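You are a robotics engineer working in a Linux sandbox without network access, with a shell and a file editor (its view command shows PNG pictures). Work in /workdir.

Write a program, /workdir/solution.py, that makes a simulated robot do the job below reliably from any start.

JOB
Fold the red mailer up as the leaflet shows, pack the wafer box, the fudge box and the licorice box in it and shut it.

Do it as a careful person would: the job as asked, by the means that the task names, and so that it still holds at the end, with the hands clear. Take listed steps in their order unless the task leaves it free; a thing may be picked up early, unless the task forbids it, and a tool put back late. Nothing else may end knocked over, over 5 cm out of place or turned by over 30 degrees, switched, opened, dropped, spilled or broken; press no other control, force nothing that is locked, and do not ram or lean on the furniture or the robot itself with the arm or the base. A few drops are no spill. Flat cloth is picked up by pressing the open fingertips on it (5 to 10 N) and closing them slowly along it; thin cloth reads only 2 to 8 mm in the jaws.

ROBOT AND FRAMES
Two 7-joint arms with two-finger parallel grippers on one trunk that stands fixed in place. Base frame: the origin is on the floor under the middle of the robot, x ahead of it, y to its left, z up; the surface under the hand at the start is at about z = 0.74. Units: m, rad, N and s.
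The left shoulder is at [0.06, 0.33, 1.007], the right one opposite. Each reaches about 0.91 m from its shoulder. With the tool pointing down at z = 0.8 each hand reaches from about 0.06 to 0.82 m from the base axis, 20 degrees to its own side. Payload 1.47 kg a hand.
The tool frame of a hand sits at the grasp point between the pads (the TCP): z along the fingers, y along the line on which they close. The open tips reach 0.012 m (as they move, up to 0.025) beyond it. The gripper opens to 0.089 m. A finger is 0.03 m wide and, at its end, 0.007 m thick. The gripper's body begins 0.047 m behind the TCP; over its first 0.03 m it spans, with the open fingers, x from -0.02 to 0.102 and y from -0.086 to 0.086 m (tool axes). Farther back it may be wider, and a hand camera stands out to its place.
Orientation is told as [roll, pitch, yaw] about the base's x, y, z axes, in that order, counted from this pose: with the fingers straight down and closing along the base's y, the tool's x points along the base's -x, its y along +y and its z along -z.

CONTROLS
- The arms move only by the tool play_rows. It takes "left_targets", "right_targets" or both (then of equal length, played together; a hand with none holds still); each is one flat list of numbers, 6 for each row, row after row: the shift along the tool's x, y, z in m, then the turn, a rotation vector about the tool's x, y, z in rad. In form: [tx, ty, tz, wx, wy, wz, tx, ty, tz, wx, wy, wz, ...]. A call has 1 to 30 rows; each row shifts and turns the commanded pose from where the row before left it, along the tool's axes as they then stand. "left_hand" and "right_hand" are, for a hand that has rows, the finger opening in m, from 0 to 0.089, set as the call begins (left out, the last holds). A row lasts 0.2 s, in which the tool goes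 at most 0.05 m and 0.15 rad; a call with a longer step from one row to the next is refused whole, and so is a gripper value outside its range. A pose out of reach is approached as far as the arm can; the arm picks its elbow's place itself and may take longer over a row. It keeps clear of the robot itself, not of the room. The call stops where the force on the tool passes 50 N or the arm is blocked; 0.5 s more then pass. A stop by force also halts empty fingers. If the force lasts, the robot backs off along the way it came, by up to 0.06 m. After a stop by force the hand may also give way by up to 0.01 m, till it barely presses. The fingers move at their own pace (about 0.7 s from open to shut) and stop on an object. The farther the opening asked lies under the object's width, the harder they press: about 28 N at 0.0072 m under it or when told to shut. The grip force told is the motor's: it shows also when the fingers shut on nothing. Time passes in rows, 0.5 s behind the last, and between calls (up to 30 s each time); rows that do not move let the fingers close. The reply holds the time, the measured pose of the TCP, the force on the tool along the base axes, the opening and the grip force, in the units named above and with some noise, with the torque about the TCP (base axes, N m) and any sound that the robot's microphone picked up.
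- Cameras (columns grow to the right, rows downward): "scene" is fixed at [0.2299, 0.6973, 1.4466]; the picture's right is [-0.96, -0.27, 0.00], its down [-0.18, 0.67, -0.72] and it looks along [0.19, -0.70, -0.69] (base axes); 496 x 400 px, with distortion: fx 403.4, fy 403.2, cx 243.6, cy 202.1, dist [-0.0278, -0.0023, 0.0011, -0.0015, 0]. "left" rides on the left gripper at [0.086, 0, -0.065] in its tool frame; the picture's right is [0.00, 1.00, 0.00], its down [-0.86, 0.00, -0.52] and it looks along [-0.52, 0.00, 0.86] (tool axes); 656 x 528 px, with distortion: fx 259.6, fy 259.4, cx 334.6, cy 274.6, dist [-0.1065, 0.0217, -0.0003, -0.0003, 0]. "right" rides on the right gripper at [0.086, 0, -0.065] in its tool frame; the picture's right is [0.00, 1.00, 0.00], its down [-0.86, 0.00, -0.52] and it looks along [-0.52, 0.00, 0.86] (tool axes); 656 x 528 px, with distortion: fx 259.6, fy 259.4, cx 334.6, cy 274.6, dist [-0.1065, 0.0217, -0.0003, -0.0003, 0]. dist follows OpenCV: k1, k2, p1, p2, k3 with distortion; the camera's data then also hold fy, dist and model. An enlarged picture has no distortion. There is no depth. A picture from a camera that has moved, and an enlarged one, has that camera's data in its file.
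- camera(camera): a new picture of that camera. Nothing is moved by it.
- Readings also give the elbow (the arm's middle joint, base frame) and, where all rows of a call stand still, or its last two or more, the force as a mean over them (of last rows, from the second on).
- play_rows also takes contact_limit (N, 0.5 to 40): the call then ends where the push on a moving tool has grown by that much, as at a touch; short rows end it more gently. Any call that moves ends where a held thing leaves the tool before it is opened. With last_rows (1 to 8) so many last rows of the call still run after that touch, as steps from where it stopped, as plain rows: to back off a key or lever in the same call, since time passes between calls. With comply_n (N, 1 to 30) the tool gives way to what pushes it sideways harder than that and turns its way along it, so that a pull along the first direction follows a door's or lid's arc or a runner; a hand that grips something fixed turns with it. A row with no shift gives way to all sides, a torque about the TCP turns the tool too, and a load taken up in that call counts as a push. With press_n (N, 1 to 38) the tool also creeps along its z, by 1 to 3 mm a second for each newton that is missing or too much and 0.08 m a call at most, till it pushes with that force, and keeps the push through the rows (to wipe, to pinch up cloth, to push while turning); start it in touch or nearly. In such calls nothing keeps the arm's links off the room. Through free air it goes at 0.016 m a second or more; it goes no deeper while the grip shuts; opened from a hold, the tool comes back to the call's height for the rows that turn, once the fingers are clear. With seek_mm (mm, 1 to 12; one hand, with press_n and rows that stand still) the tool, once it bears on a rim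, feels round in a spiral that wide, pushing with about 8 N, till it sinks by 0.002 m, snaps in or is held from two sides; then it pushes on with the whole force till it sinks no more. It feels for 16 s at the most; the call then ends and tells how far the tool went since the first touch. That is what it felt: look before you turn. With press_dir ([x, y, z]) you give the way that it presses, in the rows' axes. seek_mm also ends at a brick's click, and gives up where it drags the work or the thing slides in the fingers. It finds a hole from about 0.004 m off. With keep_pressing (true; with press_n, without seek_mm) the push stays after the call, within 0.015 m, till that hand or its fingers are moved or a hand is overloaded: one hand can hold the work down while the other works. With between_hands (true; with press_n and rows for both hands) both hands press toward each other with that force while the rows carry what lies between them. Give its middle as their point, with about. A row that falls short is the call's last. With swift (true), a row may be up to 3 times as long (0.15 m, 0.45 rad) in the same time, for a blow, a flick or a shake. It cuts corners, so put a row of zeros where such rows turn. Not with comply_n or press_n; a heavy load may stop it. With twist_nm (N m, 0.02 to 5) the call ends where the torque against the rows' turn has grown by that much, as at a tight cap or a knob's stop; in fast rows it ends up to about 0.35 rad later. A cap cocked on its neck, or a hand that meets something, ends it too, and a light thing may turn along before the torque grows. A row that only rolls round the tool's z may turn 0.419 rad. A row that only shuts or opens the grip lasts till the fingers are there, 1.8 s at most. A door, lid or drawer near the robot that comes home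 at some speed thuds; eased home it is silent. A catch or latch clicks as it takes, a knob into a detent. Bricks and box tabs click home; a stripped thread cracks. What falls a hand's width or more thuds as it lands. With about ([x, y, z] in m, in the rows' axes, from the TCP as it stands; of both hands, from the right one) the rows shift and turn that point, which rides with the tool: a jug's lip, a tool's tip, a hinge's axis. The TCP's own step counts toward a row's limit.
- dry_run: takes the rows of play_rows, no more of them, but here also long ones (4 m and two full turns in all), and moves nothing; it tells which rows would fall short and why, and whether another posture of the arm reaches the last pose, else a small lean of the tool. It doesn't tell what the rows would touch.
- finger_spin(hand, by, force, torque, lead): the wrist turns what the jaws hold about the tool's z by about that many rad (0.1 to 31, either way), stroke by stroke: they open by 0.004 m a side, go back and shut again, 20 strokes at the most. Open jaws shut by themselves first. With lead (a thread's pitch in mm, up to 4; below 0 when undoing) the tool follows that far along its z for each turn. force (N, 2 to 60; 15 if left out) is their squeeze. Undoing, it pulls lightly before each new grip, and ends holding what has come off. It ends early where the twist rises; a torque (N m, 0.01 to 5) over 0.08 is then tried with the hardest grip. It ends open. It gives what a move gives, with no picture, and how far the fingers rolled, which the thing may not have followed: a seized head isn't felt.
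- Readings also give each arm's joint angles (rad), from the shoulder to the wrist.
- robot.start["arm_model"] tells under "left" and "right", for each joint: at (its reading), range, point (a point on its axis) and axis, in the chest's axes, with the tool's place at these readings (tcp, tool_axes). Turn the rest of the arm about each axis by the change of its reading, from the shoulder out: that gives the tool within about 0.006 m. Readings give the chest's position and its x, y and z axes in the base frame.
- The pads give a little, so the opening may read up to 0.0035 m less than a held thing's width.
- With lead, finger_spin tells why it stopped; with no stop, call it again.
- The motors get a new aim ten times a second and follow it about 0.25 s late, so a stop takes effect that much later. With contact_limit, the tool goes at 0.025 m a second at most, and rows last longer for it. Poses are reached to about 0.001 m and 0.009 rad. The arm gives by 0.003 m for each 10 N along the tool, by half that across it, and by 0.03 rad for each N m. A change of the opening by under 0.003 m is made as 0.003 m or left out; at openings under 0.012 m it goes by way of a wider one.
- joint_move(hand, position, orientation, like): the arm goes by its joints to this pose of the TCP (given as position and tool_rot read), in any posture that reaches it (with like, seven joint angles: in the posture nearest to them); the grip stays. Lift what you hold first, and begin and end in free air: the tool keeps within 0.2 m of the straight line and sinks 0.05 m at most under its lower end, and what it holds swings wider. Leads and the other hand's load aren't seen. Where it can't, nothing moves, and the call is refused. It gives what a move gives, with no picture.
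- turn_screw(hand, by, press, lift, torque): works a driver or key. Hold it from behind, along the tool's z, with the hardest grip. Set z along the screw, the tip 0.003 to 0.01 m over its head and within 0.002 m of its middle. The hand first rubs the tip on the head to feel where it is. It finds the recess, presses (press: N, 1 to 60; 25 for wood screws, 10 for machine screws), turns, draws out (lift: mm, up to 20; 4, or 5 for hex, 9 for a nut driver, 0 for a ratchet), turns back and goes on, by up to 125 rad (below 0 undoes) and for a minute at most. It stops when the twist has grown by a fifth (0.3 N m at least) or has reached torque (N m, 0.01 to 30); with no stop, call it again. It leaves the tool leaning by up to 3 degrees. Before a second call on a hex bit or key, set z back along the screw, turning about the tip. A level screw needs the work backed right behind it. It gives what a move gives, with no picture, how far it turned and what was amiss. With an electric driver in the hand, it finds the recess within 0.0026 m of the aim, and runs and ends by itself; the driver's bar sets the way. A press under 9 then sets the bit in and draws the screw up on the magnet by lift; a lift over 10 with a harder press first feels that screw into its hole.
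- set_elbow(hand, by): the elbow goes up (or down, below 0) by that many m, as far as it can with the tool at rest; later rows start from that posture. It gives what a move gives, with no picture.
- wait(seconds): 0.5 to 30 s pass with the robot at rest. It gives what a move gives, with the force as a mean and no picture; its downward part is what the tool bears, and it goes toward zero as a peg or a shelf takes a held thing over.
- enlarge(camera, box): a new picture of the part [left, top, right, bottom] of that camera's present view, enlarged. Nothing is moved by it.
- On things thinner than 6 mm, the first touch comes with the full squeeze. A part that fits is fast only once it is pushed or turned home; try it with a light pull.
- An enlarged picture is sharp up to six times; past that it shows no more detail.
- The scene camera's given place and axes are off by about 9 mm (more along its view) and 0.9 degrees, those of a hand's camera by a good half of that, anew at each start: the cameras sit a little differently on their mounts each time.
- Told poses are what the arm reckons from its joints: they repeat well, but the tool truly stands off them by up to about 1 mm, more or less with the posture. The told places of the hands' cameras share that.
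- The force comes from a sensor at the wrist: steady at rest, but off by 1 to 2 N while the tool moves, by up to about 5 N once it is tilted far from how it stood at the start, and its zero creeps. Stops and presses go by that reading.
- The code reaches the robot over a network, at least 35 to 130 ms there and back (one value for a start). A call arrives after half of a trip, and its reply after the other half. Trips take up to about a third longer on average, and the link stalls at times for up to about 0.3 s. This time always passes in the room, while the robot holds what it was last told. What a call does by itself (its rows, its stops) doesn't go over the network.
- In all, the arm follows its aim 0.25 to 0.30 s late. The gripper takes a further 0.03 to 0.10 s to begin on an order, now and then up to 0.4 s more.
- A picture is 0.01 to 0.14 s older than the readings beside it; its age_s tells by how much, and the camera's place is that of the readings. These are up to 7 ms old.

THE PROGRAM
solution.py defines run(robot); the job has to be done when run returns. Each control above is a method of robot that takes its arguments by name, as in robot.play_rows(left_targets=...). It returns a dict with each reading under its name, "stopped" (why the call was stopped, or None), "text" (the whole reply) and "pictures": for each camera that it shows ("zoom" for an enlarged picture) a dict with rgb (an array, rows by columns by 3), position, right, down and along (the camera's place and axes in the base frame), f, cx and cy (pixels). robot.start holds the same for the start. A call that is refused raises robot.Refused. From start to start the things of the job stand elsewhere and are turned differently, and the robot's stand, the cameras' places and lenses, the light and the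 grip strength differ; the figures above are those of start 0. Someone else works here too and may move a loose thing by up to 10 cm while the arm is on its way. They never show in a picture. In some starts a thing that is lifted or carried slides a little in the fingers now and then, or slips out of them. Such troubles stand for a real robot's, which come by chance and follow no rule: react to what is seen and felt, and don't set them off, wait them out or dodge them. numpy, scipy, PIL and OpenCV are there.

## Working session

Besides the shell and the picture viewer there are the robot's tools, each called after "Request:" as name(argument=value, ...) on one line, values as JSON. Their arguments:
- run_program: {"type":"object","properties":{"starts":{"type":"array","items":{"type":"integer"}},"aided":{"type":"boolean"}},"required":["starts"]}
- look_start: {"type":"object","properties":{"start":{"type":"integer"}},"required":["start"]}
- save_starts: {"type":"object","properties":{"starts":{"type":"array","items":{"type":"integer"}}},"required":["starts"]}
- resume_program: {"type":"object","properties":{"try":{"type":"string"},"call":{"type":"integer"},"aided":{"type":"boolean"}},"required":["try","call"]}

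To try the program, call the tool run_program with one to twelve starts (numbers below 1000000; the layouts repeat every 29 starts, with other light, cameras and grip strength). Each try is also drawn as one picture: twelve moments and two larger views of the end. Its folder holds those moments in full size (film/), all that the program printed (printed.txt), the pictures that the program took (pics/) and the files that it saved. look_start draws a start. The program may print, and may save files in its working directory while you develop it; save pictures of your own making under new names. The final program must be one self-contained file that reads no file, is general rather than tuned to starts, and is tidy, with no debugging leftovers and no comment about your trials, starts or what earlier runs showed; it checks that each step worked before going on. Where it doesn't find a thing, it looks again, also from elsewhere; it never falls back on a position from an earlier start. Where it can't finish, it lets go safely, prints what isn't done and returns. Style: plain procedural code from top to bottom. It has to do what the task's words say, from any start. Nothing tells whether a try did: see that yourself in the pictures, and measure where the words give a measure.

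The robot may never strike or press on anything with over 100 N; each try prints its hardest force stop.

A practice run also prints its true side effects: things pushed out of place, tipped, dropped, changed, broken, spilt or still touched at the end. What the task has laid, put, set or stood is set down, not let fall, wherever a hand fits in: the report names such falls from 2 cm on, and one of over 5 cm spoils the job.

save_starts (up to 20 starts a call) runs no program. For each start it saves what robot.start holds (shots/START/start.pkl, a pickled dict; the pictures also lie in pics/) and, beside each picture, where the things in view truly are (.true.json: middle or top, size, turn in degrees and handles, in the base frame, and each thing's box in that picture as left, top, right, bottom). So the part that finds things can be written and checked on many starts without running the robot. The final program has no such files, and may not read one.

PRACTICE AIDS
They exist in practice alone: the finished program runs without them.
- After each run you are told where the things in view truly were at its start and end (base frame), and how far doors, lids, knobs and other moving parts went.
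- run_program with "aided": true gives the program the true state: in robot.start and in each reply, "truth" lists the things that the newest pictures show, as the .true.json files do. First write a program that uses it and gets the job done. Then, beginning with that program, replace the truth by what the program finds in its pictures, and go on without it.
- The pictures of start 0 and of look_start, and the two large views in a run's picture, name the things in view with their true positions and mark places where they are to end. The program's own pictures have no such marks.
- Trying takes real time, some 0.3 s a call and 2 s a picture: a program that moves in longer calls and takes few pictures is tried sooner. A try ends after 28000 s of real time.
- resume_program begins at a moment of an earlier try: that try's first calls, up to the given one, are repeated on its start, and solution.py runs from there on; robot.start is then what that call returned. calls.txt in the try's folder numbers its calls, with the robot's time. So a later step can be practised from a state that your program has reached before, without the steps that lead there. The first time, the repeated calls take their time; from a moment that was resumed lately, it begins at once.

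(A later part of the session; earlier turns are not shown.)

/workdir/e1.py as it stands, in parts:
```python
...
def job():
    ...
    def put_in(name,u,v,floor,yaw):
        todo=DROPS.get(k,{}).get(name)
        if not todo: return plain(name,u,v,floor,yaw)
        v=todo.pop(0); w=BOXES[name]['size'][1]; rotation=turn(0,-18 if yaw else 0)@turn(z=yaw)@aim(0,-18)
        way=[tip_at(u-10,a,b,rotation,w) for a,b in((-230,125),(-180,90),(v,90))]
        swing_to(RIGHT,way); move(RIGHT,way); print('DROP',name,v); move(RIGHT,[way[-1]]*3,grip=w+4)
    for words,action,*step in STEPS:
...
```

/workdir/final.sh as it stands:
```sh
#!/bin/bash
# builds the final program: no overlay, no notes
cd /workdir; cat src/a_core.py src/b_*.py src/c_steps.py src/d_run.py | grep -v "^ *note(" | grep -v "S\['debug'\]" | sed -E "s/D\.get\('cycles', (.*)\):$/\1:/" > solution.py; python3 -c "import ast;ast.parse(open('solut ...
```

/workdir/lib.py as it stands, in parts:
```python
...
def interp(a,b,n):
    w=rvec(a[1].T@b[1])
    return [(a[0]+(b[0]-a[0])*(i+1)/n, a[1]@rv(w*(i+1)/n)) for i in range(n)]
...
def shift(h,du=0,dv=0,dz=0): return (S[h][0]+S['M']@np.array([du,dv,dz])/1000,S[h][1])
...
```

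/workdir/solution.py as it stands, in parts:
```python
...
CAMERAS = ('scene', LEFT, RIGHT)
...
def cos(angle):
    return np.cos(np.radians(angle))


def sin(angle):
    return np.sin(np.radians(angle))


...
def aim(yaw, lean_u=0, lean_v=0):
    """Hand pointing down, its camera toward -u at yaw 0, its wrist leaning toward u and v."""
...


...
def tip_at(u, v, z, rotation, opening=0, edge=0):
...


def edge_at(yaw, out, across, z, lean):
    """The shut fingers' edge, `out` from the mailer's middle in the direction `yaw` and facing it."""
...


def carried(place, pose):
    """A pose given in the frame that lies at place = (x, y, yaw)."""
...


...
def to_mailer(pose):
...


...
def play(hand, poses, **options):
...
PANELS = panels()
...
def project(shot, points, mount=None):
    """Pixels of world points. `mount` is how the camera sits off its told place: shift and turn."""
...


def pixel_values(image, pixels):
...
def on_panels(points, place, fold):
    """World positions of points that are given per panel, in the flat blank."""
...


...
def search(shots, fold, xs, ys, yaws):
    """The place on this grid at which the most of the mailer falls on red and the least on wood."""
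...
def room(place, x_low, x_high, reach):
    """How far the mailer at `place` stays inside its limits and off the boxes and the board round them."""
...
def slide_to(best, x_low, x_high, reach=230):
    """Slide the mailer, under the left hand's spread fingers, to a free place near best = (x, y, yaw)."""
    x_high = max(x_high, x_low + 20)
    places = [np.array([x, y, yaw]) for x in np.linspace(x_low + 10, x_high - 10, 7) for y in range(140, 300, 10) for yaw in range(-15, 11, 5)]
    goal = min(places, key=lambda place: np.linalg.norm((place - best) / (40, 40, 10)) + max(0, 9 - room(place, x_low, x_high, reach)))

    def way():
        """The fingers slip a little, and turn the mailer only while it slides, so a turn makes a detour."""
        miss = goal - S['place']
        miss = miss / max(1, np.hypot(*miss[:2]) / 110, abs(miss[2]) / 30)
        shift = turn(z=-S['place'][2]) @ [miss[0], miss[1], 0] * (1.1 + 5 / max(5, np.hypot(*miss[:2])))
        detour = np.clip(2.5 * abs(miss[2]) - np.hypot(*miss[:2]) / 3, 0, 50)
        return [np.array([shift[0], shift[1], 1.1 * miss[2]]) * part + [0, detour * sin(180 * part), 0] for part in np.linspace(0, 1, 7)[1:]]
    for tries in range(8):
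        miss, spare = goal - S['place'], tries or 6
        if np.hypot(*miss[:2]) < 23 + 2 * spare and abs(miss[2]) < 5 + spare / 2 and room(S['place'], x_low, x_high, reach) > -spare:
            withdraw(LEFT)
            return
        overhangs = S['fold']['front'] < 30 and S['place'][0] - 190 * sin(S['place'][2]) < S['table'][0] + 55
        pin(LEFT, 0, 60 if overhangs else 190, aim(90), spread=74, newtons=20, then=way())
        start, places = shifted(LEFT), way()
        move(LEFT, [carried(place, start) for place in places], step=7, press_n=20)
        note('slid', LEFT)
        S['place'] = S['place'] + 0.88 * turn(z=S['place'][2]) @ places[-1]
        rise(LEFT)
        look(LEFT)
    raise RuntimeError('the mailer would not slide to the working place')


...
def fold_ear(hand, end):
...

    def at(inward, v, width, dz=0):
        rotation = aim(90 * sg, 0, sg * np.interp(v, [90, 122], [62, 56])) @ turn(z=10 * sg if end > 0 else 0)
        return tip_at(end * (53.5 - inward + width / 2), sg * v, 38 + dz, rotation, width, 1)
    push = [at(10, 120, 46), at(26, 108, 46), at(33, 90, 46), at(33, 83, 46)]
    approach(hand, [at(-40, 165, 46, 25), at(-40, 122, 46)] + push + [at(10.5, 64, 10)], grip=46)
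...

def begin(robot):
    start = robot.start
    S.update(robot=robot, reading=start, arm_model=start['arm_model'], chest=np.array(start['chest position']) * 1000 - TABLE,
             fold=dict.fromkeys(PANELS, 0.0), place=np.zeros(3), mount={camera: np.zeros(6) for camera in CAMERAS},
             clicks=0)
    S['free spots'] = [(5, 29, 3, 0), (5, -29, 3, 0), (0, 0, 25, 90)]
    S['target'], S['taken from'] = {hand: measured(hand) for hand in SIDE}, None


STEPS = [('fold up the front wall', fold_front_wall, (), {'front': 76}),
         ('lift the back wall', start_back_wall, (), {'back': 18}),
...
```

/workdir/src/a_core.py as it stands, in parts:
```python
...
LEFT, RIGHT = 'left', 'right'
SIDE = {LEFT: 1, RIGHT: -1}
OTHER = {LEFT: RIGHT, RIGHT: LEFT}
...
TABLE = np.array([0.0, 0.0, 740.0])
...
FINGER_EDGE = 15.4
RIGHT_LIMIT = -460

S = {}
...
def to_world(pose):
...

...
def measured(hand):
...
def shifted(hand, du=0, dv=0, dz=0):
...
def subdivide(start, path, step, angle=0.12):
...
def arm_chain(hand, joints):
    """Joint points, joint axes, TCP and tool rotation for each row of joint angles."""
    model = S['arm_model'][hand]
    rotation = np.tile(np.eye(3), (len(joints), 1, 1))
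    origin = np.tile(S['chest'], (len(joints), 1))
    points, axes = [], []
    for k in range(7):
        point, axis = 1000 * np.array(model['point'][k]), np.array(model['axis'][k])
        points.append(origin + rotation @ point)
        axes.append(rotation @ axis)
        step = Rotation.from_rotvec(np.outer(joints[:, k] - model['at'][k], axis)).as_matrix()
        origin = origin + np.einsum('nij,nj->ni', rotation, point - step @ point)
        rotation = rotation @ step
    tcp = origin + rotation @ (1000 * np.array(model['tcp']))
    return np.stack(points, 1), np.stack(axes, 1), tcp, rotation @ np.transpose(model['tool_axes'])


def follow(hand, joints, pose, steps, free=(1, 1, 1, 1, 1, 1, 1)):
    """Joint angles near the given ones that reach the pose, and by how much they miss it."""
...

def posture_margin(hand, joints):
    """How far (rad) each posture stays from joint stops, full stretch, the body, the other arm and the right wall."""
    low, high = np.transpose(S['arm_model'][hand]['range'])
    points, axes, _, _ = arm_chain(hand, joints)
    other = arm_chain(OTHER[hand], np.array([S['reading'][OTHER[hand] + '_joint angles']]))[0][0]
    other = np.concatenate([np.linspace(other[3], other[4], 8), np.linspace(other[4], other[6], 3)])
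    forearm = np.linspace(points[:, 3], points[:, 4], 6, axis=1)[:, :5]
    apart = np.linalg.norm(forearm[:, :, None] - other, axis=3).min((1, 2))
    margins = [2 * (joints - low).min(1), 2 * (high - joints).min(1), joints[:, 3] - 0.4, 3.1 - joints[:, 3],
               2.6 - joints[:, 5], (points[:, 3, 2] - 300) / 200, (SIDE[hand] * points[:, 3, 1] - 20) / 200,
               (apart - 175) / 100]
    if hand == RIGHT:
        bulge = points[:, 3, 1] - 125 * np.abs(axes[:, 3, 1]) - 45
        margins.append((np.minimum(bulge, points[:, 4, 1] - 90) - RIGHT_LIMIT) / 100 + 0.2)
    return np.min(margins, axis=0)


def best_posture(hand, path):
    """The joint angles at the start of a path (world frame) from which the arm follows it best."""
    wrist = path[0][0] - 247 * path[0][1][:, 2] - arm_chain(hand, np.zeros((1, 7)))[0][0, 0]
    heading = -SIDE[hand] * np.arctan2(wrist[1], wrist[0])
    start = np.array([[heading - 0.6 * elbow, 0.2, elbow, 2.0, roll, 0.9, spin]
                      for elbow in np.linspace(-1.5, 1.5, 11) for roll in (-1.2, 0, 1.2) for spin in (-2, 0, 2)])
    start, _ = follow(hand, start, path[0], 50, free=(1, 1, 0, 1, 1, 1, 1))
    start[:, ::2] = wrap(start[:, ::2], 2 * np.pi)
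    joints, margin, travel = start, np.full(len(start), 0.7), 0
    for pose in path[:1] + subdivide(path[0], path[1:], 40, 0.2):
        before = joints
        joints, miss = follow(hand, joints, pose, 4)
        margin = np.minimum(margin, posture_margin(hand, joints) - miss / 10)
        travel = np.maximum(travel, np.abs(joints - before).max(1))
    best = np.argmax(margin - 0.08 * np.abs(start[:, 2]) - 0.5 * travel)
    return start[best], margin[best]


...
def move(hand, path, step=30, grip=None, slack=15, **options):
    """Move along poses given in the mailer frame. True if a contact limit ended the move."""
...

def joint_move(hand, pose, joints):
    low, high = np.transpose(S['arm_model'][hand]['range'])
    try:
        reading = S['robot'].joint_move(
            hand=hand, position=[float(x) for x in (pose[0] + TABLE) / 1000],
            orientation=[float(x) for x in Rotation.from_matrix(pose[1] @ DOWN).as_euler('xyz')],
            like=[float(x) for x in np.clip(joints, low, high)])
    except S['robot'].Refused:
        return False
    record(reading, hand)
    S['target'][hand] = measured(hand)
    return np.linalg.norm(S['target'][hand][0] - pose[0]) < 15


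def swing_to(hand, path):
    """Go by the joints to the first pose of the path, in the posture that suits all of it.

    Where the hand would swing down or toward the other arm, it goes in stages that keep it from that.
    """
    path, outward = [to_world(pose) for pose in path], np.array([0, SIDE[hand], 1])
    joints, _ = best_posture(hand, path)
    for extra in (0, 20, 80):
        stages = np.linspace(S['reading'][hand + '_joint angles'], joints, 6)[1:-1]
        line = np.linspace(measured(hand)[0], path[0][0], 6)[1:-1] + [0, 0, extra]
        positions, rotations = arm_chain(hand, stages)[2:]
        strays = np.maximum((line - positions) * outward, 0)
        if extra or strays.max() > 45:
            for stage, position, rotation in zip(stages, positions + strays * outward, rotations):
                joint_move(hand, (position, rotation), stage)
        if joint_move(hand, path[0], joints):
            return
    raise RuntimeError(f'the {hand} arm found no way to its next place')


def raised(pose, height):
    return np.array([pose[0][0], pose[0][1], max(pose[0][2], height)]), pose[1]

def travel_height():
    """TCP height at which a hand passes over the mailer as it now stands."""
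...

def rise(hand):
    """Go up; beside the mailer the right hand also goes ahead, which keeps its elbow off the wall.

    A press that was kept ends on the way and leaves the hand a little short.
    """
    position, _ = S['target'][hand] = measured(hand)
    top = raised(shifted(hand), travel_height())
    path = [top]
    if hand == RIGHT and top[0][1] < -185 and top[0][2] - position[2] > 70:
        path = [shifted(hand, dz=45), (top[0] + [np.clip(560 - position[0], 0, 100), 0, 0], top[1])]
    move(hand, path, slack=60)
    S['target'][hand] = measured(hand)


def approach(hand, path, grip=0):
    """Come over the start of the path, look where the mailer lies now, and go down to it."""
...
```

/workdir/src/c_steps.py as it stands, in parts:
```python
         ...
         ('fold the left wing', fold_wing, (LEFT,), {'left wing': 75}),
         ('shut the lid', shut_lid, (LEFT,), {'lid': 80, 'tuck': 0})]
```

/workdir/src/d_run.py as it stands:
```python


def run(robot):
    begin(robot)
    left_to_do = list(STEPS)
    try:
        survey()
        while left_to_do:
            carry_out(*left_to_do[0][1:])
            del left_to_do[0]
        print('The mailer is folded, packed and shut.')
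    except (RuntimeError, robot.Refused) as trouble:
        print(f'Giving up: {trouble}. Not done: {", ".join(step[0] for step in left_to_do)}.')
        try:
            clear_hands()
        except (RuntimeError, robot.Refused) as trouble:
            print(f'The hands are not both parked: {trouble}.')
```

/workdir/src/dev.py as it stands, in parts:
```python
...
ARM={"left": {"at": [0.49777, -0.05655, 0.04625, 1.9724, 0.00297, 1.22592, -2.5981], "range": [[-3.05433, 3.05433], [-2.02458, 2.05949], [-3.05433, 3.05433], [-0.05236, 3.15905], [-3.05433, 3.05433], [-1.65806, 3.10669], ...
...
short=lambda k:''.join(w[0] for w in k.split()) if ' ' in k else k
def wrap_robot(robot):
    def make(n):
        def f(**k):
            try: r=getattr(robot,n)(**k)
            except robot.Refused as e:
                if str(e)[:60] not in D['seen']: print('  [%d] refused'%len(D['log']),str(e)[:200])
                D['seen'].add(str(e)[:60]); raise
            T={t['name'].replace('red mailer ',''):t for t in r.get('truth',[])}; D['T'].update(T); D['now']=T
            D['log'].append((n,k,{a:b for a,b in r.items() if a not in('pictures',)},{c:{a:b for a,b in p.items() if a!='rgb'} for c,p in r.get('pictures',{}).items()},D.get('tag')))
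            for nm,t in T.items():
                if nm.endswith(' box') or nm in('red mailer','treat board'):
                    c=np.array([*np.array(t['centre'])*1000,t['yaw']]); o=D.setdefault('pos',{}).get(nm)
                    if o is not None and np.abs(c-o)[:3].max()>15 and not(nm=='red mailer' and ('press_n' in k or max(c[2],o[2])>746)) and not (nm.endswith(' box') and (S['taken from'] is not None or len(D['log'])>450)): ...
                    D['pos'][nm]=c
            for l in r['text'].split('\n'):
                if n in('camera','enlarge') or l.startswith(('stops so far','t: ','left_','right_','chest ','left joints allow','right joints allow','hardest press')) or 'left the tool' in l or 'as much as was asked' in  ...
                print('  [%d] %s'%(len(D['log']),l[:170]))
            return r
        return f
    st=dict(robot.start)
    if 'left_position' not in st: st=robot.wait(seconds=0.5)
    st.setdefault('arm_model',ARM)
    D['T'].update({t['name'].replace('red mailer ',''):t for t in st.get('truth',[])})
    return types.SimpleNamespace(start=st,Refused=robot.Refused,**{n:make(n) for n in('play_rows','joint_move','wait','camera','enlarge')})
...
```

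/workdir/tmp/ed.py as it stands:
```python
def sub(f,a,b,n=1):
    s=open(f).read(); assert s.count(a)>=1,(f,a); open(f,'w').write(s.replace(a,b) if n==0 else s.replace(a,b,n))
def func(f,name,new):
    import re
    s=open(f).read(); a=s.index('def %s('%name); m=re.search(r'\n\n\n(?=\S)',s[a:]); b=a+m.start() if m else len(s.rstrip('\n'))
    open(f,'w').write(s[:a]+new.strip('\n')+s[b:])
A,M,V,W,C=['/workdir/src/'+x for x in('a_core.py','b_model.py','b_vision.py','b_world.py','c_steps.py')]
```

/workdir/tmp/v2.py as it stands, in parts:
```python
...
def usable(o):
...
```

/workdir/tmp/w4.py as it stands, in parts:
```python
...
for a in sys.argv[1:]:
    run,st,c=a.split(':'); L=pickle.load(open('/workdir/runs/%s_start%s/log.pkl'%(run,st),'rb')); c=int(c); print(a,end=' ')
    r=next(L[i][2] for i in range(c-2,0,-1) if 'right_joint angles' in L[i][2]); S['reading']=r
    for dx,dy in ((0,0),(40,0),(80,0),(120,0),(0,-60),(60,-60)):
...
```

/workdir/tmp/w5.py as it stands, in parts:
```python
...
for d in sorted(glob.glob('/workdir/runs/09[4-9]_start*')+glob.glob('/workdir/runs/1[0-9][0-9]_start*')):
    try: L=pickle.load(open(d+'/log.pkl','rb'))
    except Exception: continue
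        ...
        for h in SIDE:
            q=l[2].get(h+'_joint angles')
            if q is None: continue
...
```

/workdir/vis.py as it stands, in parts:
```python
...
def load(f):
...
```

```bash
cd /workdir/tmp && cat > p18.py <<'E'
from ed import *
sub(A,'RIGHT_LIMIT = -460','RIGHT_WALL = -480')
func(A,'posture_margin','''
def wall_gap(hand, joints):
    """How far the forearm, which bulges along the elbow's axis, stays off the room's right wall in each posture."""
    points, axes, _, _ = arm_chain(hand, joints)
    return np.minimum(points[:, 3, 1] - 125 * np.abs(axes[:, 3, 1]) - 45, points[:, 4, 1] - 90) - RIGHT_WALL


def posture_margin(hand, joints):
    """How far (rad) each posture stays from joint stops, full stretch, the body, the other arm and the wall."""
    low, high = np.transpose(S['arm_model'][hand]['range'])
    points = arm_chain(hand, joints)[0]
    other = arm_chain(OTHER[hand], np.array([S['reading'][OTHER[hand] + '_joint angles']]))[0][0]
    other = np.concatenate([np.linspace(other[3], other[4], 8), np.linspace(other[4], other[6], 3)])
    forearm = np.linspace(points[:, 3], points[:, 4], 6, axis=1)[:, :5]
    apart = np.linalg.norm(forearm[:, :, None] - other, axis=3).min((1, 2))
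    return np.min([2 * (joints - low).min(1), 2 * (high - joints).min(1), joints[:, 3] - 0.4, 3.1 - joints[:, 3],
                   2.6 - joints[:, 5], (points[:, 3, 2] - 300) / 200, (SIDE[hand] * points[:, 3, 1] - 20) / 200,
                   (apart - 175) / 100, wall_gap(hand, joints) / 100], axis=0)
''')
func(A,'swing_to','''
def swing_to(hand, path):
    """Go by the joints to the first pose of the path, in the posture that suits all of it.

    Where the hand would swing down, far ahead or toward the other arm, or the elbow toward the wall,
    it goes in stages that keep it from that.
    """
    path, safe_side = [to_world(pose) for pose in path], np.array([-1, SIDE[hand], 1])
    joints, _ = best_posture(hand, path)
    for extra in (0, 20, 80):
        stages = np.linspace(S['reading'][hand + '_joint angles'], joints, 6)[1:-1]
        line = np.linspace(measured(hand)[0], path[0][0], 6)[1:-1] + [170, 0, extra]
        positions, rotations = arm_chain(hand, stages)[2:]
        shifts = np.maximum((line - positions) * safe_side, 0) * safe_side
        shifts[:, 0] += np.clip(-2 * wall_gap(hand, stages), 0, 90)
        if extra or np.abs(shifts).max() > 45:
            for stage, position, rotation in zip(stages, positions + shifts, rotations):
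                joint_move(hand, (position, rotation), stage)
        if joint_move(hand, path[0], joints):
            return
    raise RuntimeError(f'the {hand} arm found no way to its next place')
''')
func(A,'rise','''
def rise(hand):
    """Go up, and also ahead if the elbow would swing out to the wall otherwise.

    A press that was kept ends on the way and leaves the hand a little short.
    """
    S['target'][hand] = measured(hand)
    path = [raised(shifted(hand), travel_height())]
    joints, _ = follow(hand, np.array([S['reading'][hand + '_joint angles']]), to_world(path[0]), 12)
    ahead = min(-3 * wall_gap(hand, joints)[0], 100)
    if ahead > 0 and path[0][0][2] > shifted(hand)[0][2] + 70:
        path = [shifted(hand, dz=45), (path[0][0] + [ahead, 0, 0], path[0][1])]
    move(hand, path, slack=60)
    S['target'][hand] = measured(hand)
''')
sub(C,"{'lid': 80, 'tuck': 0}","{'lid': 76, 'tuck': 0}")
E
python3 p18.py; cat > w6.py <<'E'
import sys,pickle,glob,numpy as np
sys.path.insert(0,'/workdir')
from off import *
np.set_printoptions(precision=0,suppress=True,linewidth=220)
S['arm_model']=ARM; S['chest']=np.array([0,0,1007.])-TABLE
for a in '094:50:220 094:50:610 094:50:642 094:49:606 094:45:387 094:48:616 094:49:220 093:33:236 090:31:568 095:52:195'.split():
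    run,st,c=a.split(':'); L=pickle.load(open('/workdir/runs/%s_start%s/log.pkl'%(run,st),'rb')); c=int(c)
    r=next(L[i][2] for i in range(c-2,0,-1) if 'right_joint angles' in L[i][2]); S['reading']=r
    J=np.array([r['right_joint angles']]); p,R=measured(RIGHT); top=np.array([p[0],p[1],310])
    g=wall_gap(RIGHT,follow(RIGHT,J,(top,R),12)[0])[0]; ahead=max(0,min(-3*g,100)); worst=99
    for pose in subdivide((p,R),[(p+[0,0,45],R),(top+[ahead,0,0],R)],30):
        J,_=follow(RIGHT,J,pose,4); worst=min(worst,wall_gap(RIGHT,J)[0])
    print(a,int(g),int(ahead),int(worst))
# swings
n=tot=0; W=[]
for d in sorted(glob.glob('/workdir/runs/095_start*')):
    L=pickle.load(open(d+'/log.pkl','rb')); prev=None; i=0
    while i<len(L):
        nm,k,r,_,_=L[i]
        if nm=='joint_move' and prev:
            h=k['hand']; j=i
            while j+1<len(L) and L[j+1][0]=='joint_move' and L[j+1][1]['hand']==h: j+=1
            a,b=np.array(prev[h+'_joint angles']),np.array(L[j][2][h+'_joint angles'])
            st=np.linspace(a,b,6); P,R=arm_chain(h,st)[2:]; line=np.linspace(P[0],P[-1],6)+[170,0,0]; ss=np.array([-1,SIDE[h],1])
            sh=np.maximum((line-P)*ss,0)*ss; sh[:,0]+=np.clip(-2*wall_gap(h,st),0,90); sh[0]=sh[-1]=0
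            staged=np.abs(sh).max()>45; tot+=1; n+=staged
            J=np.array([follow(h,st[m:m+1],(P[m]+sh[m]*staged,R[m]),8)[0][0] for m in range(6)])
            dense=np.concatenate([np.linspace(J[m],J[m+1],5) for m in range(5)])
            if i>3: W.append((wall_gap(h,np.linspace(a,b,25)).min(),wall_gap(h,dense).min(),j>i,staged,sh[:,0].min()))
            i=j; r=L[j][2]
        if 'left_position' in r: prev=r
        i+=1
W=np.array(W); print(tot,n,W[:,2].sum(),'worst before',np.sort(W[:,0])[:8],'after',np.sort(W[:,1])[:8],'pulled back',np.sort(W[:,4])[:10])
E
cd ..; python3 tmp/w6.py
```

```text
094:50:220 -78 100 38
094:50:610 -35 100 -5
094:50:642 -93 100 29
094:49:606 -52 100 46
094:45:387 -51 100 -35
094:48:616 -31 94 14
094:49:220 -32 98 49
093:33:236 -16 49 30
090:31:568 -36 100 7
095:52:195 101 0 76
592 42 34.0 worst before [-58. -43. -36. -35. -32. -31. -31. -30.] after [-77. -31. -30. -29. -28. -27. -27. -25.] pulled back [-97. -88. -85. -73. -59. -44. -38. -36. -24. -22.]
```

```bash
cd /workdir/tmp && python3 - <<'E'
from ed import *
sub(A,'''    if ahead > 0 and path[0][0][2] > shifted(hand)[0][2] + 70:
        path = [shifted(hand, dz=45), (path[0][0] + [ahead, 0, 0], path[0][1])]''','''    if ahead > 0:
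        path = [raised(shifted(hand), 100), (path[0][0] + [ahead, 0, 0], path[0][1])]''')
s=open('w6.py').read()
s=s.replace("(p+[0,0,45],R)","raised((p,R),100)").replace("            i=j; r=","            if i>3 and W[-1][1]<-28: print(d[-7:],i+1,W[-1],sh[:,0],wall_gap(h,st),wall_gap(h,J),a.round(1).tolist(),b.round(1).tolist())\n            i=j; r=")
open('w6.py','w').write(s)
E
cd ..; python3 tmp/w6.py
```

```text
094:50:220 -78 100 47
094:50:610 -35 100 1
094:50:642 -93 100 88
094:49:606 -52 100 79
094:45:387 -51 100 0
094:48:616 -31 94 30
094:49:220 -32 98 54
093:33:236 -16 49 30
090:31:568 -36 100 26
095:52:195 101 0 76
start51 511 (np.float64(-28.852352813059838), np.float64(-28.944672488809204), False, np.False_, np.float64(0.0)) [ 0.  1. 19. 36.  0.  0.] [ 50.  -1. -28. -18.  11.  64.] [ 50.  -1. -28. -18.  11.  64.] [-0.8, -0.4, 0.6, 2.2, -2.7, -0.8, 2.7] [1.2, 0.5, -1.5, 2.0, 0.6, 1.5, 0.2]
start55 540 (np.float64(-58.40802930926577), np.float64(-76.57097199461202), False, np.True_, np.float64(0.0)) [ 0.  0. 74. 90. 43.  0.] [ 64.  22. -37. -58. -21.  79.] [ 64.  -8. -61. -70. -23.  79.] [-1.4, -0.6, 1.1, 2.3, 1.0, 0.8, -0.8] [0.6, 0.7, -0.8, 1.4, 0.3, 1.5, -0.7]
start56 247 (np.float64(-28.46208760478146), np.float64(-28.462087604781345), False, np.False_, np.float64(-37.68171580621333)) [  0.  -1. -38. -34.   0.   0.] [ 57.   2. -26. -23.  13.  80.] [ 57.   2. -26. -23.  13.  80.] [0.4, 0.8, -0.5, 1.0, -1.8, -1.6, 1.3] [-0.7, -0.4, 0.9, 2.1, 0.6, 1.3, 1.5]
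start57 273 (np.float64(-30.76992800027091), np.float64(-30.769928000271022), False, np.False_, np.float64(-35.92083348056826)) [  0.  -1. -36. -36.   0.   0.] [ 55.  -0. -28. -25.  11.  81.] [ 55.  -0. -28. -25.  11.  81.] [0.4, 0.9, -0.5, 0.9, -1.8, -1.6, 1.4] [-0.7, -0.4, 0.9, 2.1, 0.6, 1.3, 1.5]
start57 515 (np.float64(-42.74824475496098), np.float64(-30.286678621144006), True, np.True_, np.float64(0.0)) [ 0.  1. 83. 54.  0.  0.] [ 97.  -1. -42. -27.  34.  99.] [ 97.  -2. -24.  -6.  -5.  99.] [-0.4, -0.8, 0.6, 2.6, 0.6, 0.7, -0.2] [1.4, 0.5, -1.5, 2.1, 0.7, 1.4, 0.5]
592 42 34.0 worst before [-58. -43. -36. -35. -32. -31. -31. -30.] after [-77. -31. -30. -29. -28. -27. -27. -25.] pulled back [-97. -88. -85. -73. -59. -44. -38. -36. -24. -22.]
```

```bash
cd /workdir/tmp && python3 - <<'E'
from ed import *
sub(A,'''    best = np.argmax(margin - 0.08 * np.abs(start[:, 2]) - 0.5 * travel)
''','''    swing = np.min([wall_gap(hand, stage) for stage in np.linspace(S['reading'][hand + '_joint angles'], start, 7)[1:-1]], axis=0)
    best = np.argmax(margin - 0.08 * np.abs(start[:, 2]) - 0.5 * travel + np.minimum(swing + 20, 0) / 70)
''')
E
cat > w7.py <<'E'
import sys,pickle,glob,numpy as np
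sys.path.insert(0,'/workdir')
from off import *
np.set_printoptions(precision=1,suppress=True,linewidth=220)
S['arm_model']=ARM; S['chest']=np.array([0,0,1007.])-TABLE
for d in sorted(glob.glob('/workdir/runs/09[2-5]_start*')):
    L=pickle.load(open(d+'/log.pkl','rb')); prev=None; i=0
    while i<len(L):
        nm,k,r,_,_=L[i]
        if nm=='joint_move' and prev and k['hand']=='right':
            h=k['hand']; j=i
            while j+1<len(L) and L[j+1][0]=='joint_move' and L[j+1][1]['hand']==h: j+=1
            a,b=np.array(prev[h+'_joint angles']),np.array(L[j][2][h+'_joint angles'])
            g=wall_gap(h,np.linspace(a,b,25))
            if i>6 and g[3:].min()<-33 and g[0]>-20:
                path=[]
                for m in range(j,min(j+8,len(L))):
                    if m>j and L[m][0]=='joint_move': break
                    if 'right_position' in L[m][2]: S['reading']=L[m][2]; path.append(measured(h))
                S['reading']=prev; q,mg=best_posture(h,path)
                print(d[-11:],i+1,int(g.min()),'->',int(wall_gap(h,np.linspace(a,q,25)).min()),'margin %.2f'%mg,a,b,q)
            i=j; r=L[j][2]
        if 'left_position' in r: prev=r
        i+=1
E
cd ..; python3 tmp/w7.py
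```

```text
092_start30 591 -88 -> -90 margin 0.45 [-1.6 -0.2  1.5  2.1  0.5  0.6 -0.5] [ 0.3  0.9 -0.6  1.   0.2  1.5 -0.9] [ 0.3  0.9 -0.6  1.   0.2  1.5 -0.9]
092_start33 227 -48 -> -15 margin -0.06 [ 1.  -0.  -0.7  2.1  1.1  1.1 -2. ] [-0.8 -1.   0.9  2.5  1.7  1.7 -1.8] [ 0.2 -0.   0.   2.2 -1.9 -1.   1.1]
092_start40 485 -42 -> -42 margin 0.55 [-1.4 -0.3  1.4  2.1  0.4  0.6 -0.2] [ 0.7  0.6 -0.9  1.6  0.9  1.2  1.3] [ 0.7  0.6 -0.9  1.6  0.9  1.2  1.3]
093_start33 237 -44 -> -13 margin 0.31 [ 0.9 -0.  -0.7  2.1  1.1  1.1 -2. ] [-0.8 -0.9  0.9  2.5  1.6  1.7 -1.9] [-1.3 -0.1  1.5  2.2 -1.8 -1.1  1.1]
093_start40 478 -41 -> -41 margin 0.64 [-1.4 -0.3  1.4  2.1  0.4  0.6 -0.2] [ 0.7  0.6 -0.9  1.6  0.9  1.2  1.3] [ 0.7  0.6 -0.9  1.6  0.9  1.2  1.3]
094_start40 464 -44 -> -44 margin 0.63 [-1.5 -0.3  1.5  2.1  0.4  0.6 -0.2] [ 0.7  0.6 -0.9  1.6  0.9  1.2  1.3] [ 0.7  0.6 -0.9  1.6  0.9  1.2  1.3]
094_start49 486 -35 -> -36 margin 0.70 [ 1.2  0.7 -1.5  1.5  0.6  2.1  2.8] [-1.3 -0.3  1.4  2.2  0.4  1.3  0.3] [-1.4 -0.3  1.5  2.2  0.5  1.3  0.3]
094_start50 524 -36 -> -35 margin 0.70 [-1.6 -0.8  1.1  2.1  1.1  1.9 -2.2] [ 1.5  0.3 -1.5  2.1  0.6  1.3  0.6] [ 1.5  0.4 -1.5  2.1  0.6  1.4  0.5]
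095_start52 247 -35 -> -24 margin 0.24 [ 0.9  0.1 -0.8  1.9  1.2  1.2 -2.1] [-0.8 -1.   0.9  2.5  1.6  1.7 -1.8] [-1.  -0.8  1.2  2.4  1.6  1.7 -2. ]
095_start52 537 -35 -> -21 margin 0.44 [-0.6 -0.8  0.9  2.5  0.7  0.8 -0.2] [ 1.5  0.2 -1.1  2.  -0.1  1.1 -1.2] [ 1.   0.1 -0.6  2.  -0.3  1.1 -1.1]
095_start55 540 -58 -> -38 margin 0.45 [-1.4 -0.6  1.1  2.3  1.   0.8 -0.8] [ 0.6  0.7 -0.8  1.4  0.3  1.5 -0.7] [ 0.4  0.6 -0.6  1.4  0.2  1.4 -0.6]
095_start57 515 -42 -> 97 margin 0.46 [-0.4 -0.8  0.6  2.6  0.6  0.7 -0.2] [ 1.4  0.5 -1.5  2.1  0.7  1.4  0.5] [-1.8 -0.8  1.5  2.   1.   1.6  0.3]
```

```bash
cd /workdir/tmp && cat > w8.py <<'E'
import sys,pickle,glob,numpy as np
sys.path.insert(0,'/workdir')
from off import *
np.set_printoptions(precision=1,suppress=True,linewidth=220)
S['arm_model']=ARM; S['chest']=np.array([0,0,1007.])-TABLE
SW=[]
for d in sorted(glob.glob('/workdir/runs/09[2-5]_start*')):
    L=pickle.load(open(d+'/log.pkl','rb')); prev=None; i=0
    while i<len(L):
        nm,k,r,_,_=L[i]
        if nm=='joint_move' and prev and k['hand']=='right':
            h=k['hand']; j=i
            while j+1<len(L) and L[j+1][0]=='joint_move' and L[j+1][1]['hand']==h: j+=1
            a,b=np.array(prev[h+'_joint angles']),np.array(L[j][2][h+'_joint angles'])
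            g=wall_gap(h,np.linspace(a,b,25))
            if g.min()<-25 and g[0]>-20: SW.append((d[-11:],i+1,a,b,g.min()))
            i=j; r=L[j][2]
        if 'left_position' in r: prev=r
        i+=1
h='right'
def test(mode):
    out=[]
    for d,i,a,b,g0 in SW:
        st=np.linspace(a,b,6); P0=arm_chain(h,st)[2]; g=wall_gap(h,st); g[0]=g[-1]=50
        if mode=='scale': st[:,1]*=np.clip(1+(g+10)/20,0,1)
        if mode=='swivel':
            P,R=arm_chain(h,st)[2:]
            C=np.array([follow(h,st+dl*np.array([1,0,-1,0,0,0,0]),(P,R),8)[0] for dl in(0,.4,-.4,.8,-.8)])
            G=np.array([np.minimum(wall_gap(h,c),-10) for c in C]); G[:,0]=G[:,-1]=0; st=C[G.argmax(0),np.arange(6)]
        P,R=arm_chain(h,st)[2:]; line=np.linspace(P[0],P[-1],6)+[170,0,0]; ss=np.array([-1,SIDE[h],1])
        sh=np.maximum((line-P)*ss,0)*ss
        J=follow(h,st,(P+sh,R),8)[0]
        dense=np.concatenate([np.linspace(J[m],J[m+1],7) for m in range(5)]); T=arm_chain(h,dense)[2]
        out.append((g0,wall_gap(h,dense).min(),T[:,2].min()-min(P0[0,2],P0[-1,2]),np.abs(P+sh-P0).max()))
    return np.array(out)
print(len(SW))
for mode in('none','scale','swivel'):
    o=test(mode); print(mode,np.sort(o[:,1])[:12],np.median(o[:,1]),'sink',o[:,2].min(),'dev',o[:,3].max())
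E
cd ..; python3 tmp/w8.py
```

```text
30
none [-89.  -67.  -48.1 -47.5 -47.1 -44.7 -44.1 -42.4 -41.5 -37.6 -36.5 -36.3] -33.91695787460981 sink -5.720971276846512 dev 91.943675462064
scale [-65.2 -41.3 -37.9 -32.5 -31.5 -31.4 -29.3 -29.1 -28.9 -28.8 -28.1 -27.8] -25.39360888329867 sink -5.720971276846512 dev 396.97804820753265
swivel [-99.1 -78.9 -49.8 -47.6 -46.  -43.6 -30.4 -29.7 -29.4 -27.1 -26.7 -26.7] -25.23070595138489 sink -5.720971276846484 dev 91.943675462064
```

```bash
cd /workdir/tmp && python3 - <<'E'
s=open('w8.py').read()
s=s.replace("        if mode=='swivel':","""        if mode=='zero':
            bad=(g<-15)&(st[:,0]*st[:,1]<0); st[bad,2]+=st[bad,0]; st[bad,0]=0
        if mode=='retime':
            t=a[0]/(a[0]-b[0])
            if 0<t<1 and a[1]*b[1]<0: st[:,1]=np.interp(np.linspace(0,1,6),[0,t,1],[a[1],0,b[1]])
        if mode=='swivel':""").replace("('none','scale','swivel')","('none','zero','retime')")
s+="""
o=test('zero')
for k in np.argsort(o[:,1])[:4]:
    d,i,a,b,g=SW[k]; st=np.linspace(a,b,6); P,A,T,_=arm_chain(h,st); print(d,i,o[k],'\\n elbow y',P[:,3,1],'axis',A[:,3,1],'wrist y',P[:,4,1],'tcp y',T[:,1])
"""
open('w8.py','w').write(s)
E
cd ..; python3 tmp/w8.py
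```

```text
30
none [-89.  -67.  -48.1 -47.5 -47.1 -44.7 -44.1 -42.4 -41.5 -37.6 -36.5 -36.3] -33.91695787460981 sink -5.720971276846512 dev 91.943675462064
zero [-65.9 -43.4 -31.8 -30.3 -28.3 -27.7 -26.7 -26.3 -26.2 -26.2 -26.2 -26.1] -24.52539090018604 sink -5.720971276846512 dev 91.943675462064
retime [-55.1 -48.1 -44.7 -39.2 -37.2 -31.2 -30.3 -29.3 -29.3 -27.3 -26.9 -26.7] -24.386987033059484 sink -5.299998903250554 dev 402.4938422927046
095_start55 540 [-58.4 -65.9  -2.4  31.8] 
 elbow y [-171.7 -256.8 -329.3 -353.9 -320.3 -242.4] axis [0.8 0.9 1.  1.  1.  0.9] wrist y [-326.  -368.3 -426.9 -448.1 -411.5 -311. ] tcp y [-378.9 -344.8 -355.  -365.5 -370.7 -367.6]
092_start30 591 [-88.7 -43.4  -0.   31.4] 
 elbow y [-267.8 -334.5 -384.9 -393.7 -354.3 -277.7] axis [1.  1.  1.  1.  1.  0.9] wrist y [-346.1 -400.1 -460.  -477.8 -430.8 -307.8] tcp y [-380.3 -383.2 -409.3 -421.1 -411.9 -375.2]
095_start51 511 [-28.9 -31.8  -5.6  38.1] 
 elbow y [-248.5 -311.7 -341.4 -327.8 -278.7 -213.8] axis [0.9 1.  1.  1.  0.9 0.9] wrist y [-340.3 -390.6 -414.4 -408.1 -379.1 -326.4] tcp y [-307.6 -294.9 -413.1 -501.2 -466.4 -314.5]
094_start50 524 [-36.3 -30.3  -4.6  19.3] 
 elbow y [-137.9 -212.  -309.2 -348.6 -308.3 -230.5] axis [0.6 0.8 1.  1.  1.  0.9] wrist y [-328.8 -350.8 -410.2 -406.1 -339.9 -247.6] tcp y [-241.6 -215.5 -233.1 -226.5 -210.9 -207.5]
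```

```bash
cd /workdir/tmp && python3 - <<'E'
from ed import *
sub(A,'''    swing = np.min([wall_gap(hand, stage) for stage in np.linspace(S['reading'][hand + '_joint angles'], start, 7)[1:-1]], axis=0)
    best = np.argmax(margin - 0.08 * np.abs(start[:, 2]) - 0.5 * travel + np.minimum(swing + 20, 0) / 70)
''','''    best = np.argmax(margin - 0.08 * np.abs(start[:, 2]) - 0.5 * travel)
''')
func(A,'swing_to','''
def swing_to(hand, path):
    """Go by the joints to the first pose of the path, in the posture that suits all of it.

    Where the hand would swing down, far ahead, toward the other arm or toward the wall, or the elbow
    would lean out to the wall, it goes in stages that keep it from that.
    """
    path, safe_side = [to_world(pose) for pose in path], np.array([-1, SIDE[hand], 1])
    joints, _ = best_posture(hand, path)
    for extra in (0, 20, 80):
        stages = np.linspace(S['reading'][hand + '_joint angles'], joints, 6)[1:-1]
        leaning = (stages[:, 0] * stages[:, 1] < 0) & (wall_gap(hand, stages) < -20)
        stages += np.outer(leaning * stages[:, 0], [-1, 0, 1, 0, 0, 0, 0])
        positions, rotations = arm_chain(hand, stages)[2:]
        line = np.linspace(measured(hand)[0], path[0][0], 6)[1:-1] + [170, 0, extra]
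        shifts = np.maximum((line - positions) * safe_side, 0) * safe_side
        shifts[:, 1] += np.maximum(np.minimum(line[:, 1], RIGHT_WALL + 130) - positions[:, 1], 0)
        if extra or leaning.any() or np.abs(shifts).max() > 45:
            for stage, position, rotation in zip(stages, positions + shifts, rotations):
                joint_move(hand, (position, rotation), stage)
        if joint_move(hand, path[0], joints):
            return
    raise RuntimeError(f'the {hand} arm found no way to its next place')
''')
E
cd ..; ./final.sh; python3 -m pyflakes solution.py 2>&1 | head; awk 'length>135{print FILENAME": "FNR": "length}' solution.py; cp -r src tmp/src_ctx11a
```

```text
1237 solution.py
python3.13: No module named pyflakes
solution.py: 216: 141
solution.py: 762: 143
solution.py: 771: 141
solution.py: 1122: 146
```

```bash
cd /workdir && for n in 216 762 771 1122; do sed -n "${n}p" solution.py; done; python3 - <<'E'
import ast,re
s=open('/workdir/solution.py').read(); t=ast.parse(s)
for n in t.body:
    names=[n.name] if isinstance(n,ast.FunctionDef) else [x.id for a in getattr(n,'targets',[]) for x in ast.walk(a) if isinstance(x,ast.Name)]
    for k in names:
        if len(re.findall(r'\b'+k+r'\b',s))<2: print('unused',k)
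for f in [n for n in ast.walk(t) if isinstance(n,ast.FunctionDef)]:
    st={x.id for x in ast.walk(f) if isinstance(x,ast.Name) and isinstance(x.ctx,ast.Store)}|{a.arg for a in f.args.args}; ld={x.id for x in ast.walk(f) if isinstance(x,ast.Name) and isinstance(x.ctx,ast.Load)}
    if st-ld-{'_'}: print(f.name,st-ld)
print(sorted(set(re.findall(r"S\['([a-z _]+)'\]",s))))
import collections; print(collections.Counter(len(l)//10*10 for l in s.split('\n') if len(l)>=120))
E
```

```text
            poses = [(position, rotation)] * 6 * ('press_n' in options) + subdivide((position, rotation), poses[int(np.argmin(gaps)):], step)
    places = [np.array([x, y, yaw]) for x in np.linspace(x_low + 10, x_high - 10, 7) for y in range(140, 300, 10) for yaw in range(-15, 11, 5)]
        return [np.array([shift[0], shift[1], 1.1 * miss[2]]) * part + [0, detour * sin(180 * part), 0] for part in np.linspace(0, 1, 7)[1:]]
    points = [(u, min(v, -180), 100), (u, v if inside else min(v, -170), 100), (u, v, box[2] + box[6] / 2 + 35), (u, v, 5), (*(u, v) + shift, 20)]
unused run
['arm_model', 'boxes', 'chest', 'clicks', 'fold', 'free spots', 'held at', 'mount', 'place', 'reading', 'robot', 'table', 'taken from', 'target']
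Counter({120: 24, 130: 5, 140: 4})
```

```bash
cd /workdir/tmp && python3 - <<'E'
from ed import *
sub(A,'''            poses = [(position, rotation)] * 6 * ('press_n' in options) + subdivide((position, rotation), poses[int(np.argmin(gaps)):], step)
''','''            rest = subdivide((position, rotation), poses[int(np.argmin(gaps)):], step)
            poses = [(position, rotation)] * 6 * ('press_n' in options) + rest
''')
sub(C,'''    places = [np.array([x, y, yaw]) for x in np.linspace(x_low + 10, x_high - 10, 7) for y in range(140, 300, 10) for yaw in range(-15, 11, 5)]
    goal = min(places, key=lambda place: np.linalg.norm((place - best) / (40, 40, 10)) + max(0, 9 - room(place, x_low, x_high, reach)))
''','''    free = lambda place: room(place, x_low, x_high, reach)
    places = [np.array([x, y, yaw]) for x in np.linspace(x_low + 10, x_high - 10, 7)
              for y in range(140, 300, 10) for yaw in range(-15, 11, 5)]
    goal = min(places, key=lambda place: np.linalg.norm((place - best) / (40, 40, 10)) + max(0, 9 - free(place)))
''')
sub(C,'''and room(S['place'], x_low, x_high, reach) > -spare:''','''and free(S['place']) > -spare:''')
sub(C,'''        return [np.array([shift[0], shift[1], 1.1 * miss[2]]) * part + [0, detour * sin(180 * part), 0] for part in np.linspace(0, 1, 7)[1:]]
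''','''        end = np.array([shift[0], shift[1], 1.1 * miss[2]])
        return [end * part + [0, detour * sin(180 * part), 0] for part in np.linspace(0, 1, 7)[1:]]
''')
sub(C,'''    points = [(u, min(v, -180), 100), (u, v if inside else min(v, -170), 100), (u, v, box[2] + box[6] / 2 + 35), (u, v, 5), (*(u, v) + shift, 20)]
''','''    points = [(u, min(v, -180), 100), (u, v if inside else min(v, -170), 100), (u, v, box[2] + box[6] / 2 + 35),
              (u, v, 5), (*(u, v) + shift, 20)]
''')
sub('/workdir/src/d_run.py','''    except (RuntimeError, robot.Refused) as trouble:
        print(f'Giving''','''    except (RuntimeError, ValueError, robot.Refused) as trouble:
        print(f'Giving''')
E
cd ..; ./final.sh; awk 'length>124{print FNR": "$0}' solution.py
```

```text
1242 solution.py
330:     play(hand, rows, press_n=newtons, keep_pressing=True, press_dir=[float(x) for x in rotation.T @ way / np.linalg.norm(way)])
555:     guess = search(shots, S['fold'], x + np.arange(-143, 144, 13), y + np.arange(-143, 144, 13), yaw + np.arange(-40, 41, 5))
611:     seen = [cv2.blur(from_above(shot, own.astype(np.float32), xs, ys, 22), (11, 11)) for shot, (own, _) in zip(shots, votes)]
634:     strips = [[along, side * (box[5] / 2 + out), 0] for along in range(-20, 21, 4) for side in (-1, 1) for out in range(9, 28, 3)]
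648:         contrast += np.tanh([3 * np.median(change[rows, k]) if rows.sum() > 25 else 0 for k, rows in enumerate(usable.T)]) ** 2
685:     shares = {angle: pixel_values(stripe, project(shot, on_panels(edge, S['place'], dict(S['fold'], **{name: angle})))).mean()
800:     at = lambda out, z, a=0: tip_at(*[*edge, z + radius * sin(a)] + out * outward - radius * (1 - cos(a)) * back, rotation, edge=1)
811:         arc = [to_world(at(out, floor - 2, start + (top - start) * part ** 1.3)) for part in np.linspace(0, 1, top // 2 - 1)]
872:         return edge_at(0, 51.5 + radius * cos(a), -45, radius * sin(a) - under + dz, np.interp(a, [40, 80], [-10, -1]) - dz / 5)
909:     move(hand, [at(26, 72, 32), at(32, 85, 32), at(32, 110, 32), at(32, 165, 32, 25), at(32, 200, 32, 60)], step=12, grip=32)
994:     at = lambda inward, v, width, dz=0: tip_at(52.5 - inward + width / 2, sg * v, 132 + dz, aim(90 * sg, 0, 64 * sg), width, 1)
1003:     move(hand, [at(26, 64, 32), at(32, 77, 32), at(32, 102, 32), at(32, 170, 32, 25), at(32, 200, 32, 40)], step=12, grip=32)
1064:     over = lambda dz: to_mailer(carried((*box[:2], box[3] + side), tip_at(0, 0, box[2] + height / 2 - 10 + dz, aim(0, -18), width)))
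1208:     S.update(robot=robot, reading=start, arm_model=start['arm_model'], chest=np.array(start['chest position']) * 1000 - TABLE,
```

```bash
cd /workdir/tmp && python3 - <<'E'
from ed import *
sub(A,'''    play(hand, rows, press_n=newtons, keep_pressing=True, press_dir=[float(x) for x in rotation.T @ way / np.linalg.norm(way)])
''','''    way = rotation.T @ way / np.linalg.norm(way)
    play(hand, rows, press_n=newtons, keep_pressing=True, press_dir=[float(x) for x in way])
''')
sub(V,'''    guess = search(shots, S['fold'], x + np.arange(-143, 144, 13), y + np.arange(-143, 144, 13), yaw + np.arange(-40, 41, 5))
''','''    around = np.arange(-143, 144, 13)
    guess = search(shots, S['fold'], x + around, y + around, yaw + np.arange(-40, 41, 5))
''')
sub(W,'''(11, 11)) for shot, (own, _) in zip(shots, votes)]''','''(11, 11))
            for shot, (own, _) in zip(shots, votes)]''')
sub(W,'''out), 0] for along in range(-20, 21, 4) for side''','''out), 0]
              for along in range(-20, 21, 4) for side''')
sub(W,'''if rows.sum() > 25 else 0 for k, rows in enumerate(usable.T)]) ** 2''','''if rows.sum() > 25 else 0
                             for k, rows in enumerate(usable.T)]) ** 2''')
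sub(W,'''    shares = {angle: pixel_values(stripe, project(shot, on_panels(edge, S['place'], dict(S['fold'], **{name: angle})))).mean()
              for angle in range(60, 125, 3)}
''','''    pixels = lambda angle: project(shot, on_panels(edge, S['place'], dict(S['fold'], **{name: angle})))
    shares = {angle: pixel_values(stripe, pixels(angle)).mean() for angle in range(60, 125, 3)}
''')
sub(C,'''    at = lambda out, z, a=0: tip_at(*[*edge, z + radius * sin(a)] + out * outward - radius * (1 - cos(a)) * back, rotation, edge=1)
''','''
    def at(out, z, a=0):
        return tip_at(*[*edge, z + radius * sin(a)] + out * outward - radius * (1 - cos(a)) * back, rotation, edge=1)
''')
sub(C,'''        arc = [to_world(at(out, floor - 2, start + (top - start) * part ** 1.3)) for part in np.linspace(0, 1, top // 2 - 1)]
''','''        arc = [to_world(at(out, floor - 2, a)) for a in start + (top - start) * np.linspace(0, 1, top // 2 - 1) ** 1.3]
''')
sub(C,'''        return edge_at(0, 51.5 + radius * cos(a), -45, radius * sin(a) - under + dz, np.interp(a, [40, 80], [-10, -1]) - dz / 5)
''','''        lean = np.interp(a, [40, 80], [-10, -1]) - dz / 5
        return edge_at(0, 51.5 + radius * cos(a), -45, radius * sin(a) - under + dz, lean)
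''')
sub(C,'''    move(hand, [at(26, 72, 32), at(32, 85, 32), at(32, 110, 32), at(32, 165, 32, 25), at(32, 200, 32, 60)], step=12, grip=32)
''','''    away = [at(26, 72, 32), at(32, 85, 32), at(32, 110, 32), at(32, 165, 32, 25), at(32, 200, 32, 60)]
    move(hand, away, step=12, grip=32)
''')
sub(C,'''    at = lambda inward, v, width, dz=0: tip_at(52.5 - inward + width / 2, sg * v, 132 + dz, aim(90 * sg, 0, 64 * sg), width, 1)
''','''
    def at(inward, v, width, dz=0):
        return tip_at(52.5 - inward + width / 2, sg * v, 132 + dz, aim(90 * sg, 0, 64 * sg), width, 1)
''')
sub(C,'''    move(hand, [at(26, 64, 32), at(32, 77, 32), at(32, 102, 32), at(32, 170, 32, 25), at(32, 200, 32, 40)], step=12, grip=32)
''','''    away = [at(26, 64, 32), at(32, 77, 32), at(32, 102, 32), at(32, 170, 32, 25), at(32, 200, 32, 40)]
    move(hand, away, step=12, grip=32)
''')
sub(C,'''    over = lambda dz: to_mailer(carried((*box[:2], box[3] + side), tip_at(0, 0, box[2] + height / 2 - 10 + dz, aim(0, -18), width)))
''','''
    def over(dz):
        pose = tip_at(0, 0, box[2] + height / 2 - 10 + dz, aim(0, -18), width)
        return to_mailer(carried((*box[:2], box[3] + side), pose))
''')
func(C,'begin','''
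def begin(robot):
    start = robot.start
    S.update({'robot': robot, 'reading': start, 'arm_model': start['arm_model'],
              'chest': np.array(start['chest position']) * 1000 - TABLE,
              'mount': {camera: np.zeros(6) for camera in CAMERAS},
              'place': np.zeros(3), 'fold': dict.fromkeys(PANELS, 0.0), 'clicks': 0,
              'free spots': [(5, 29, 3, 0), (5, -29, 3, 0), (0, 0, 25, 90)], 'taken from': None})
    S['target'] = {hand: measured(hand) for hand in SIDE}
''')
sub(A,'''S = {}
''','''# What the program knows: the last reading, each hand's target, the mailer's place and folds, the boxes and so on.
S = {}
''')
E
cd ..; ./final.sh; awk 'length>124{print FNR": "$0}' solution.py; python3 -c "
import solution; print(len(solution.STEPS))"; grep -n -i "truth\|aided\|start [0-9]\|trial\|run 0" solution.py
```

```text
1259 solution.py
16
```

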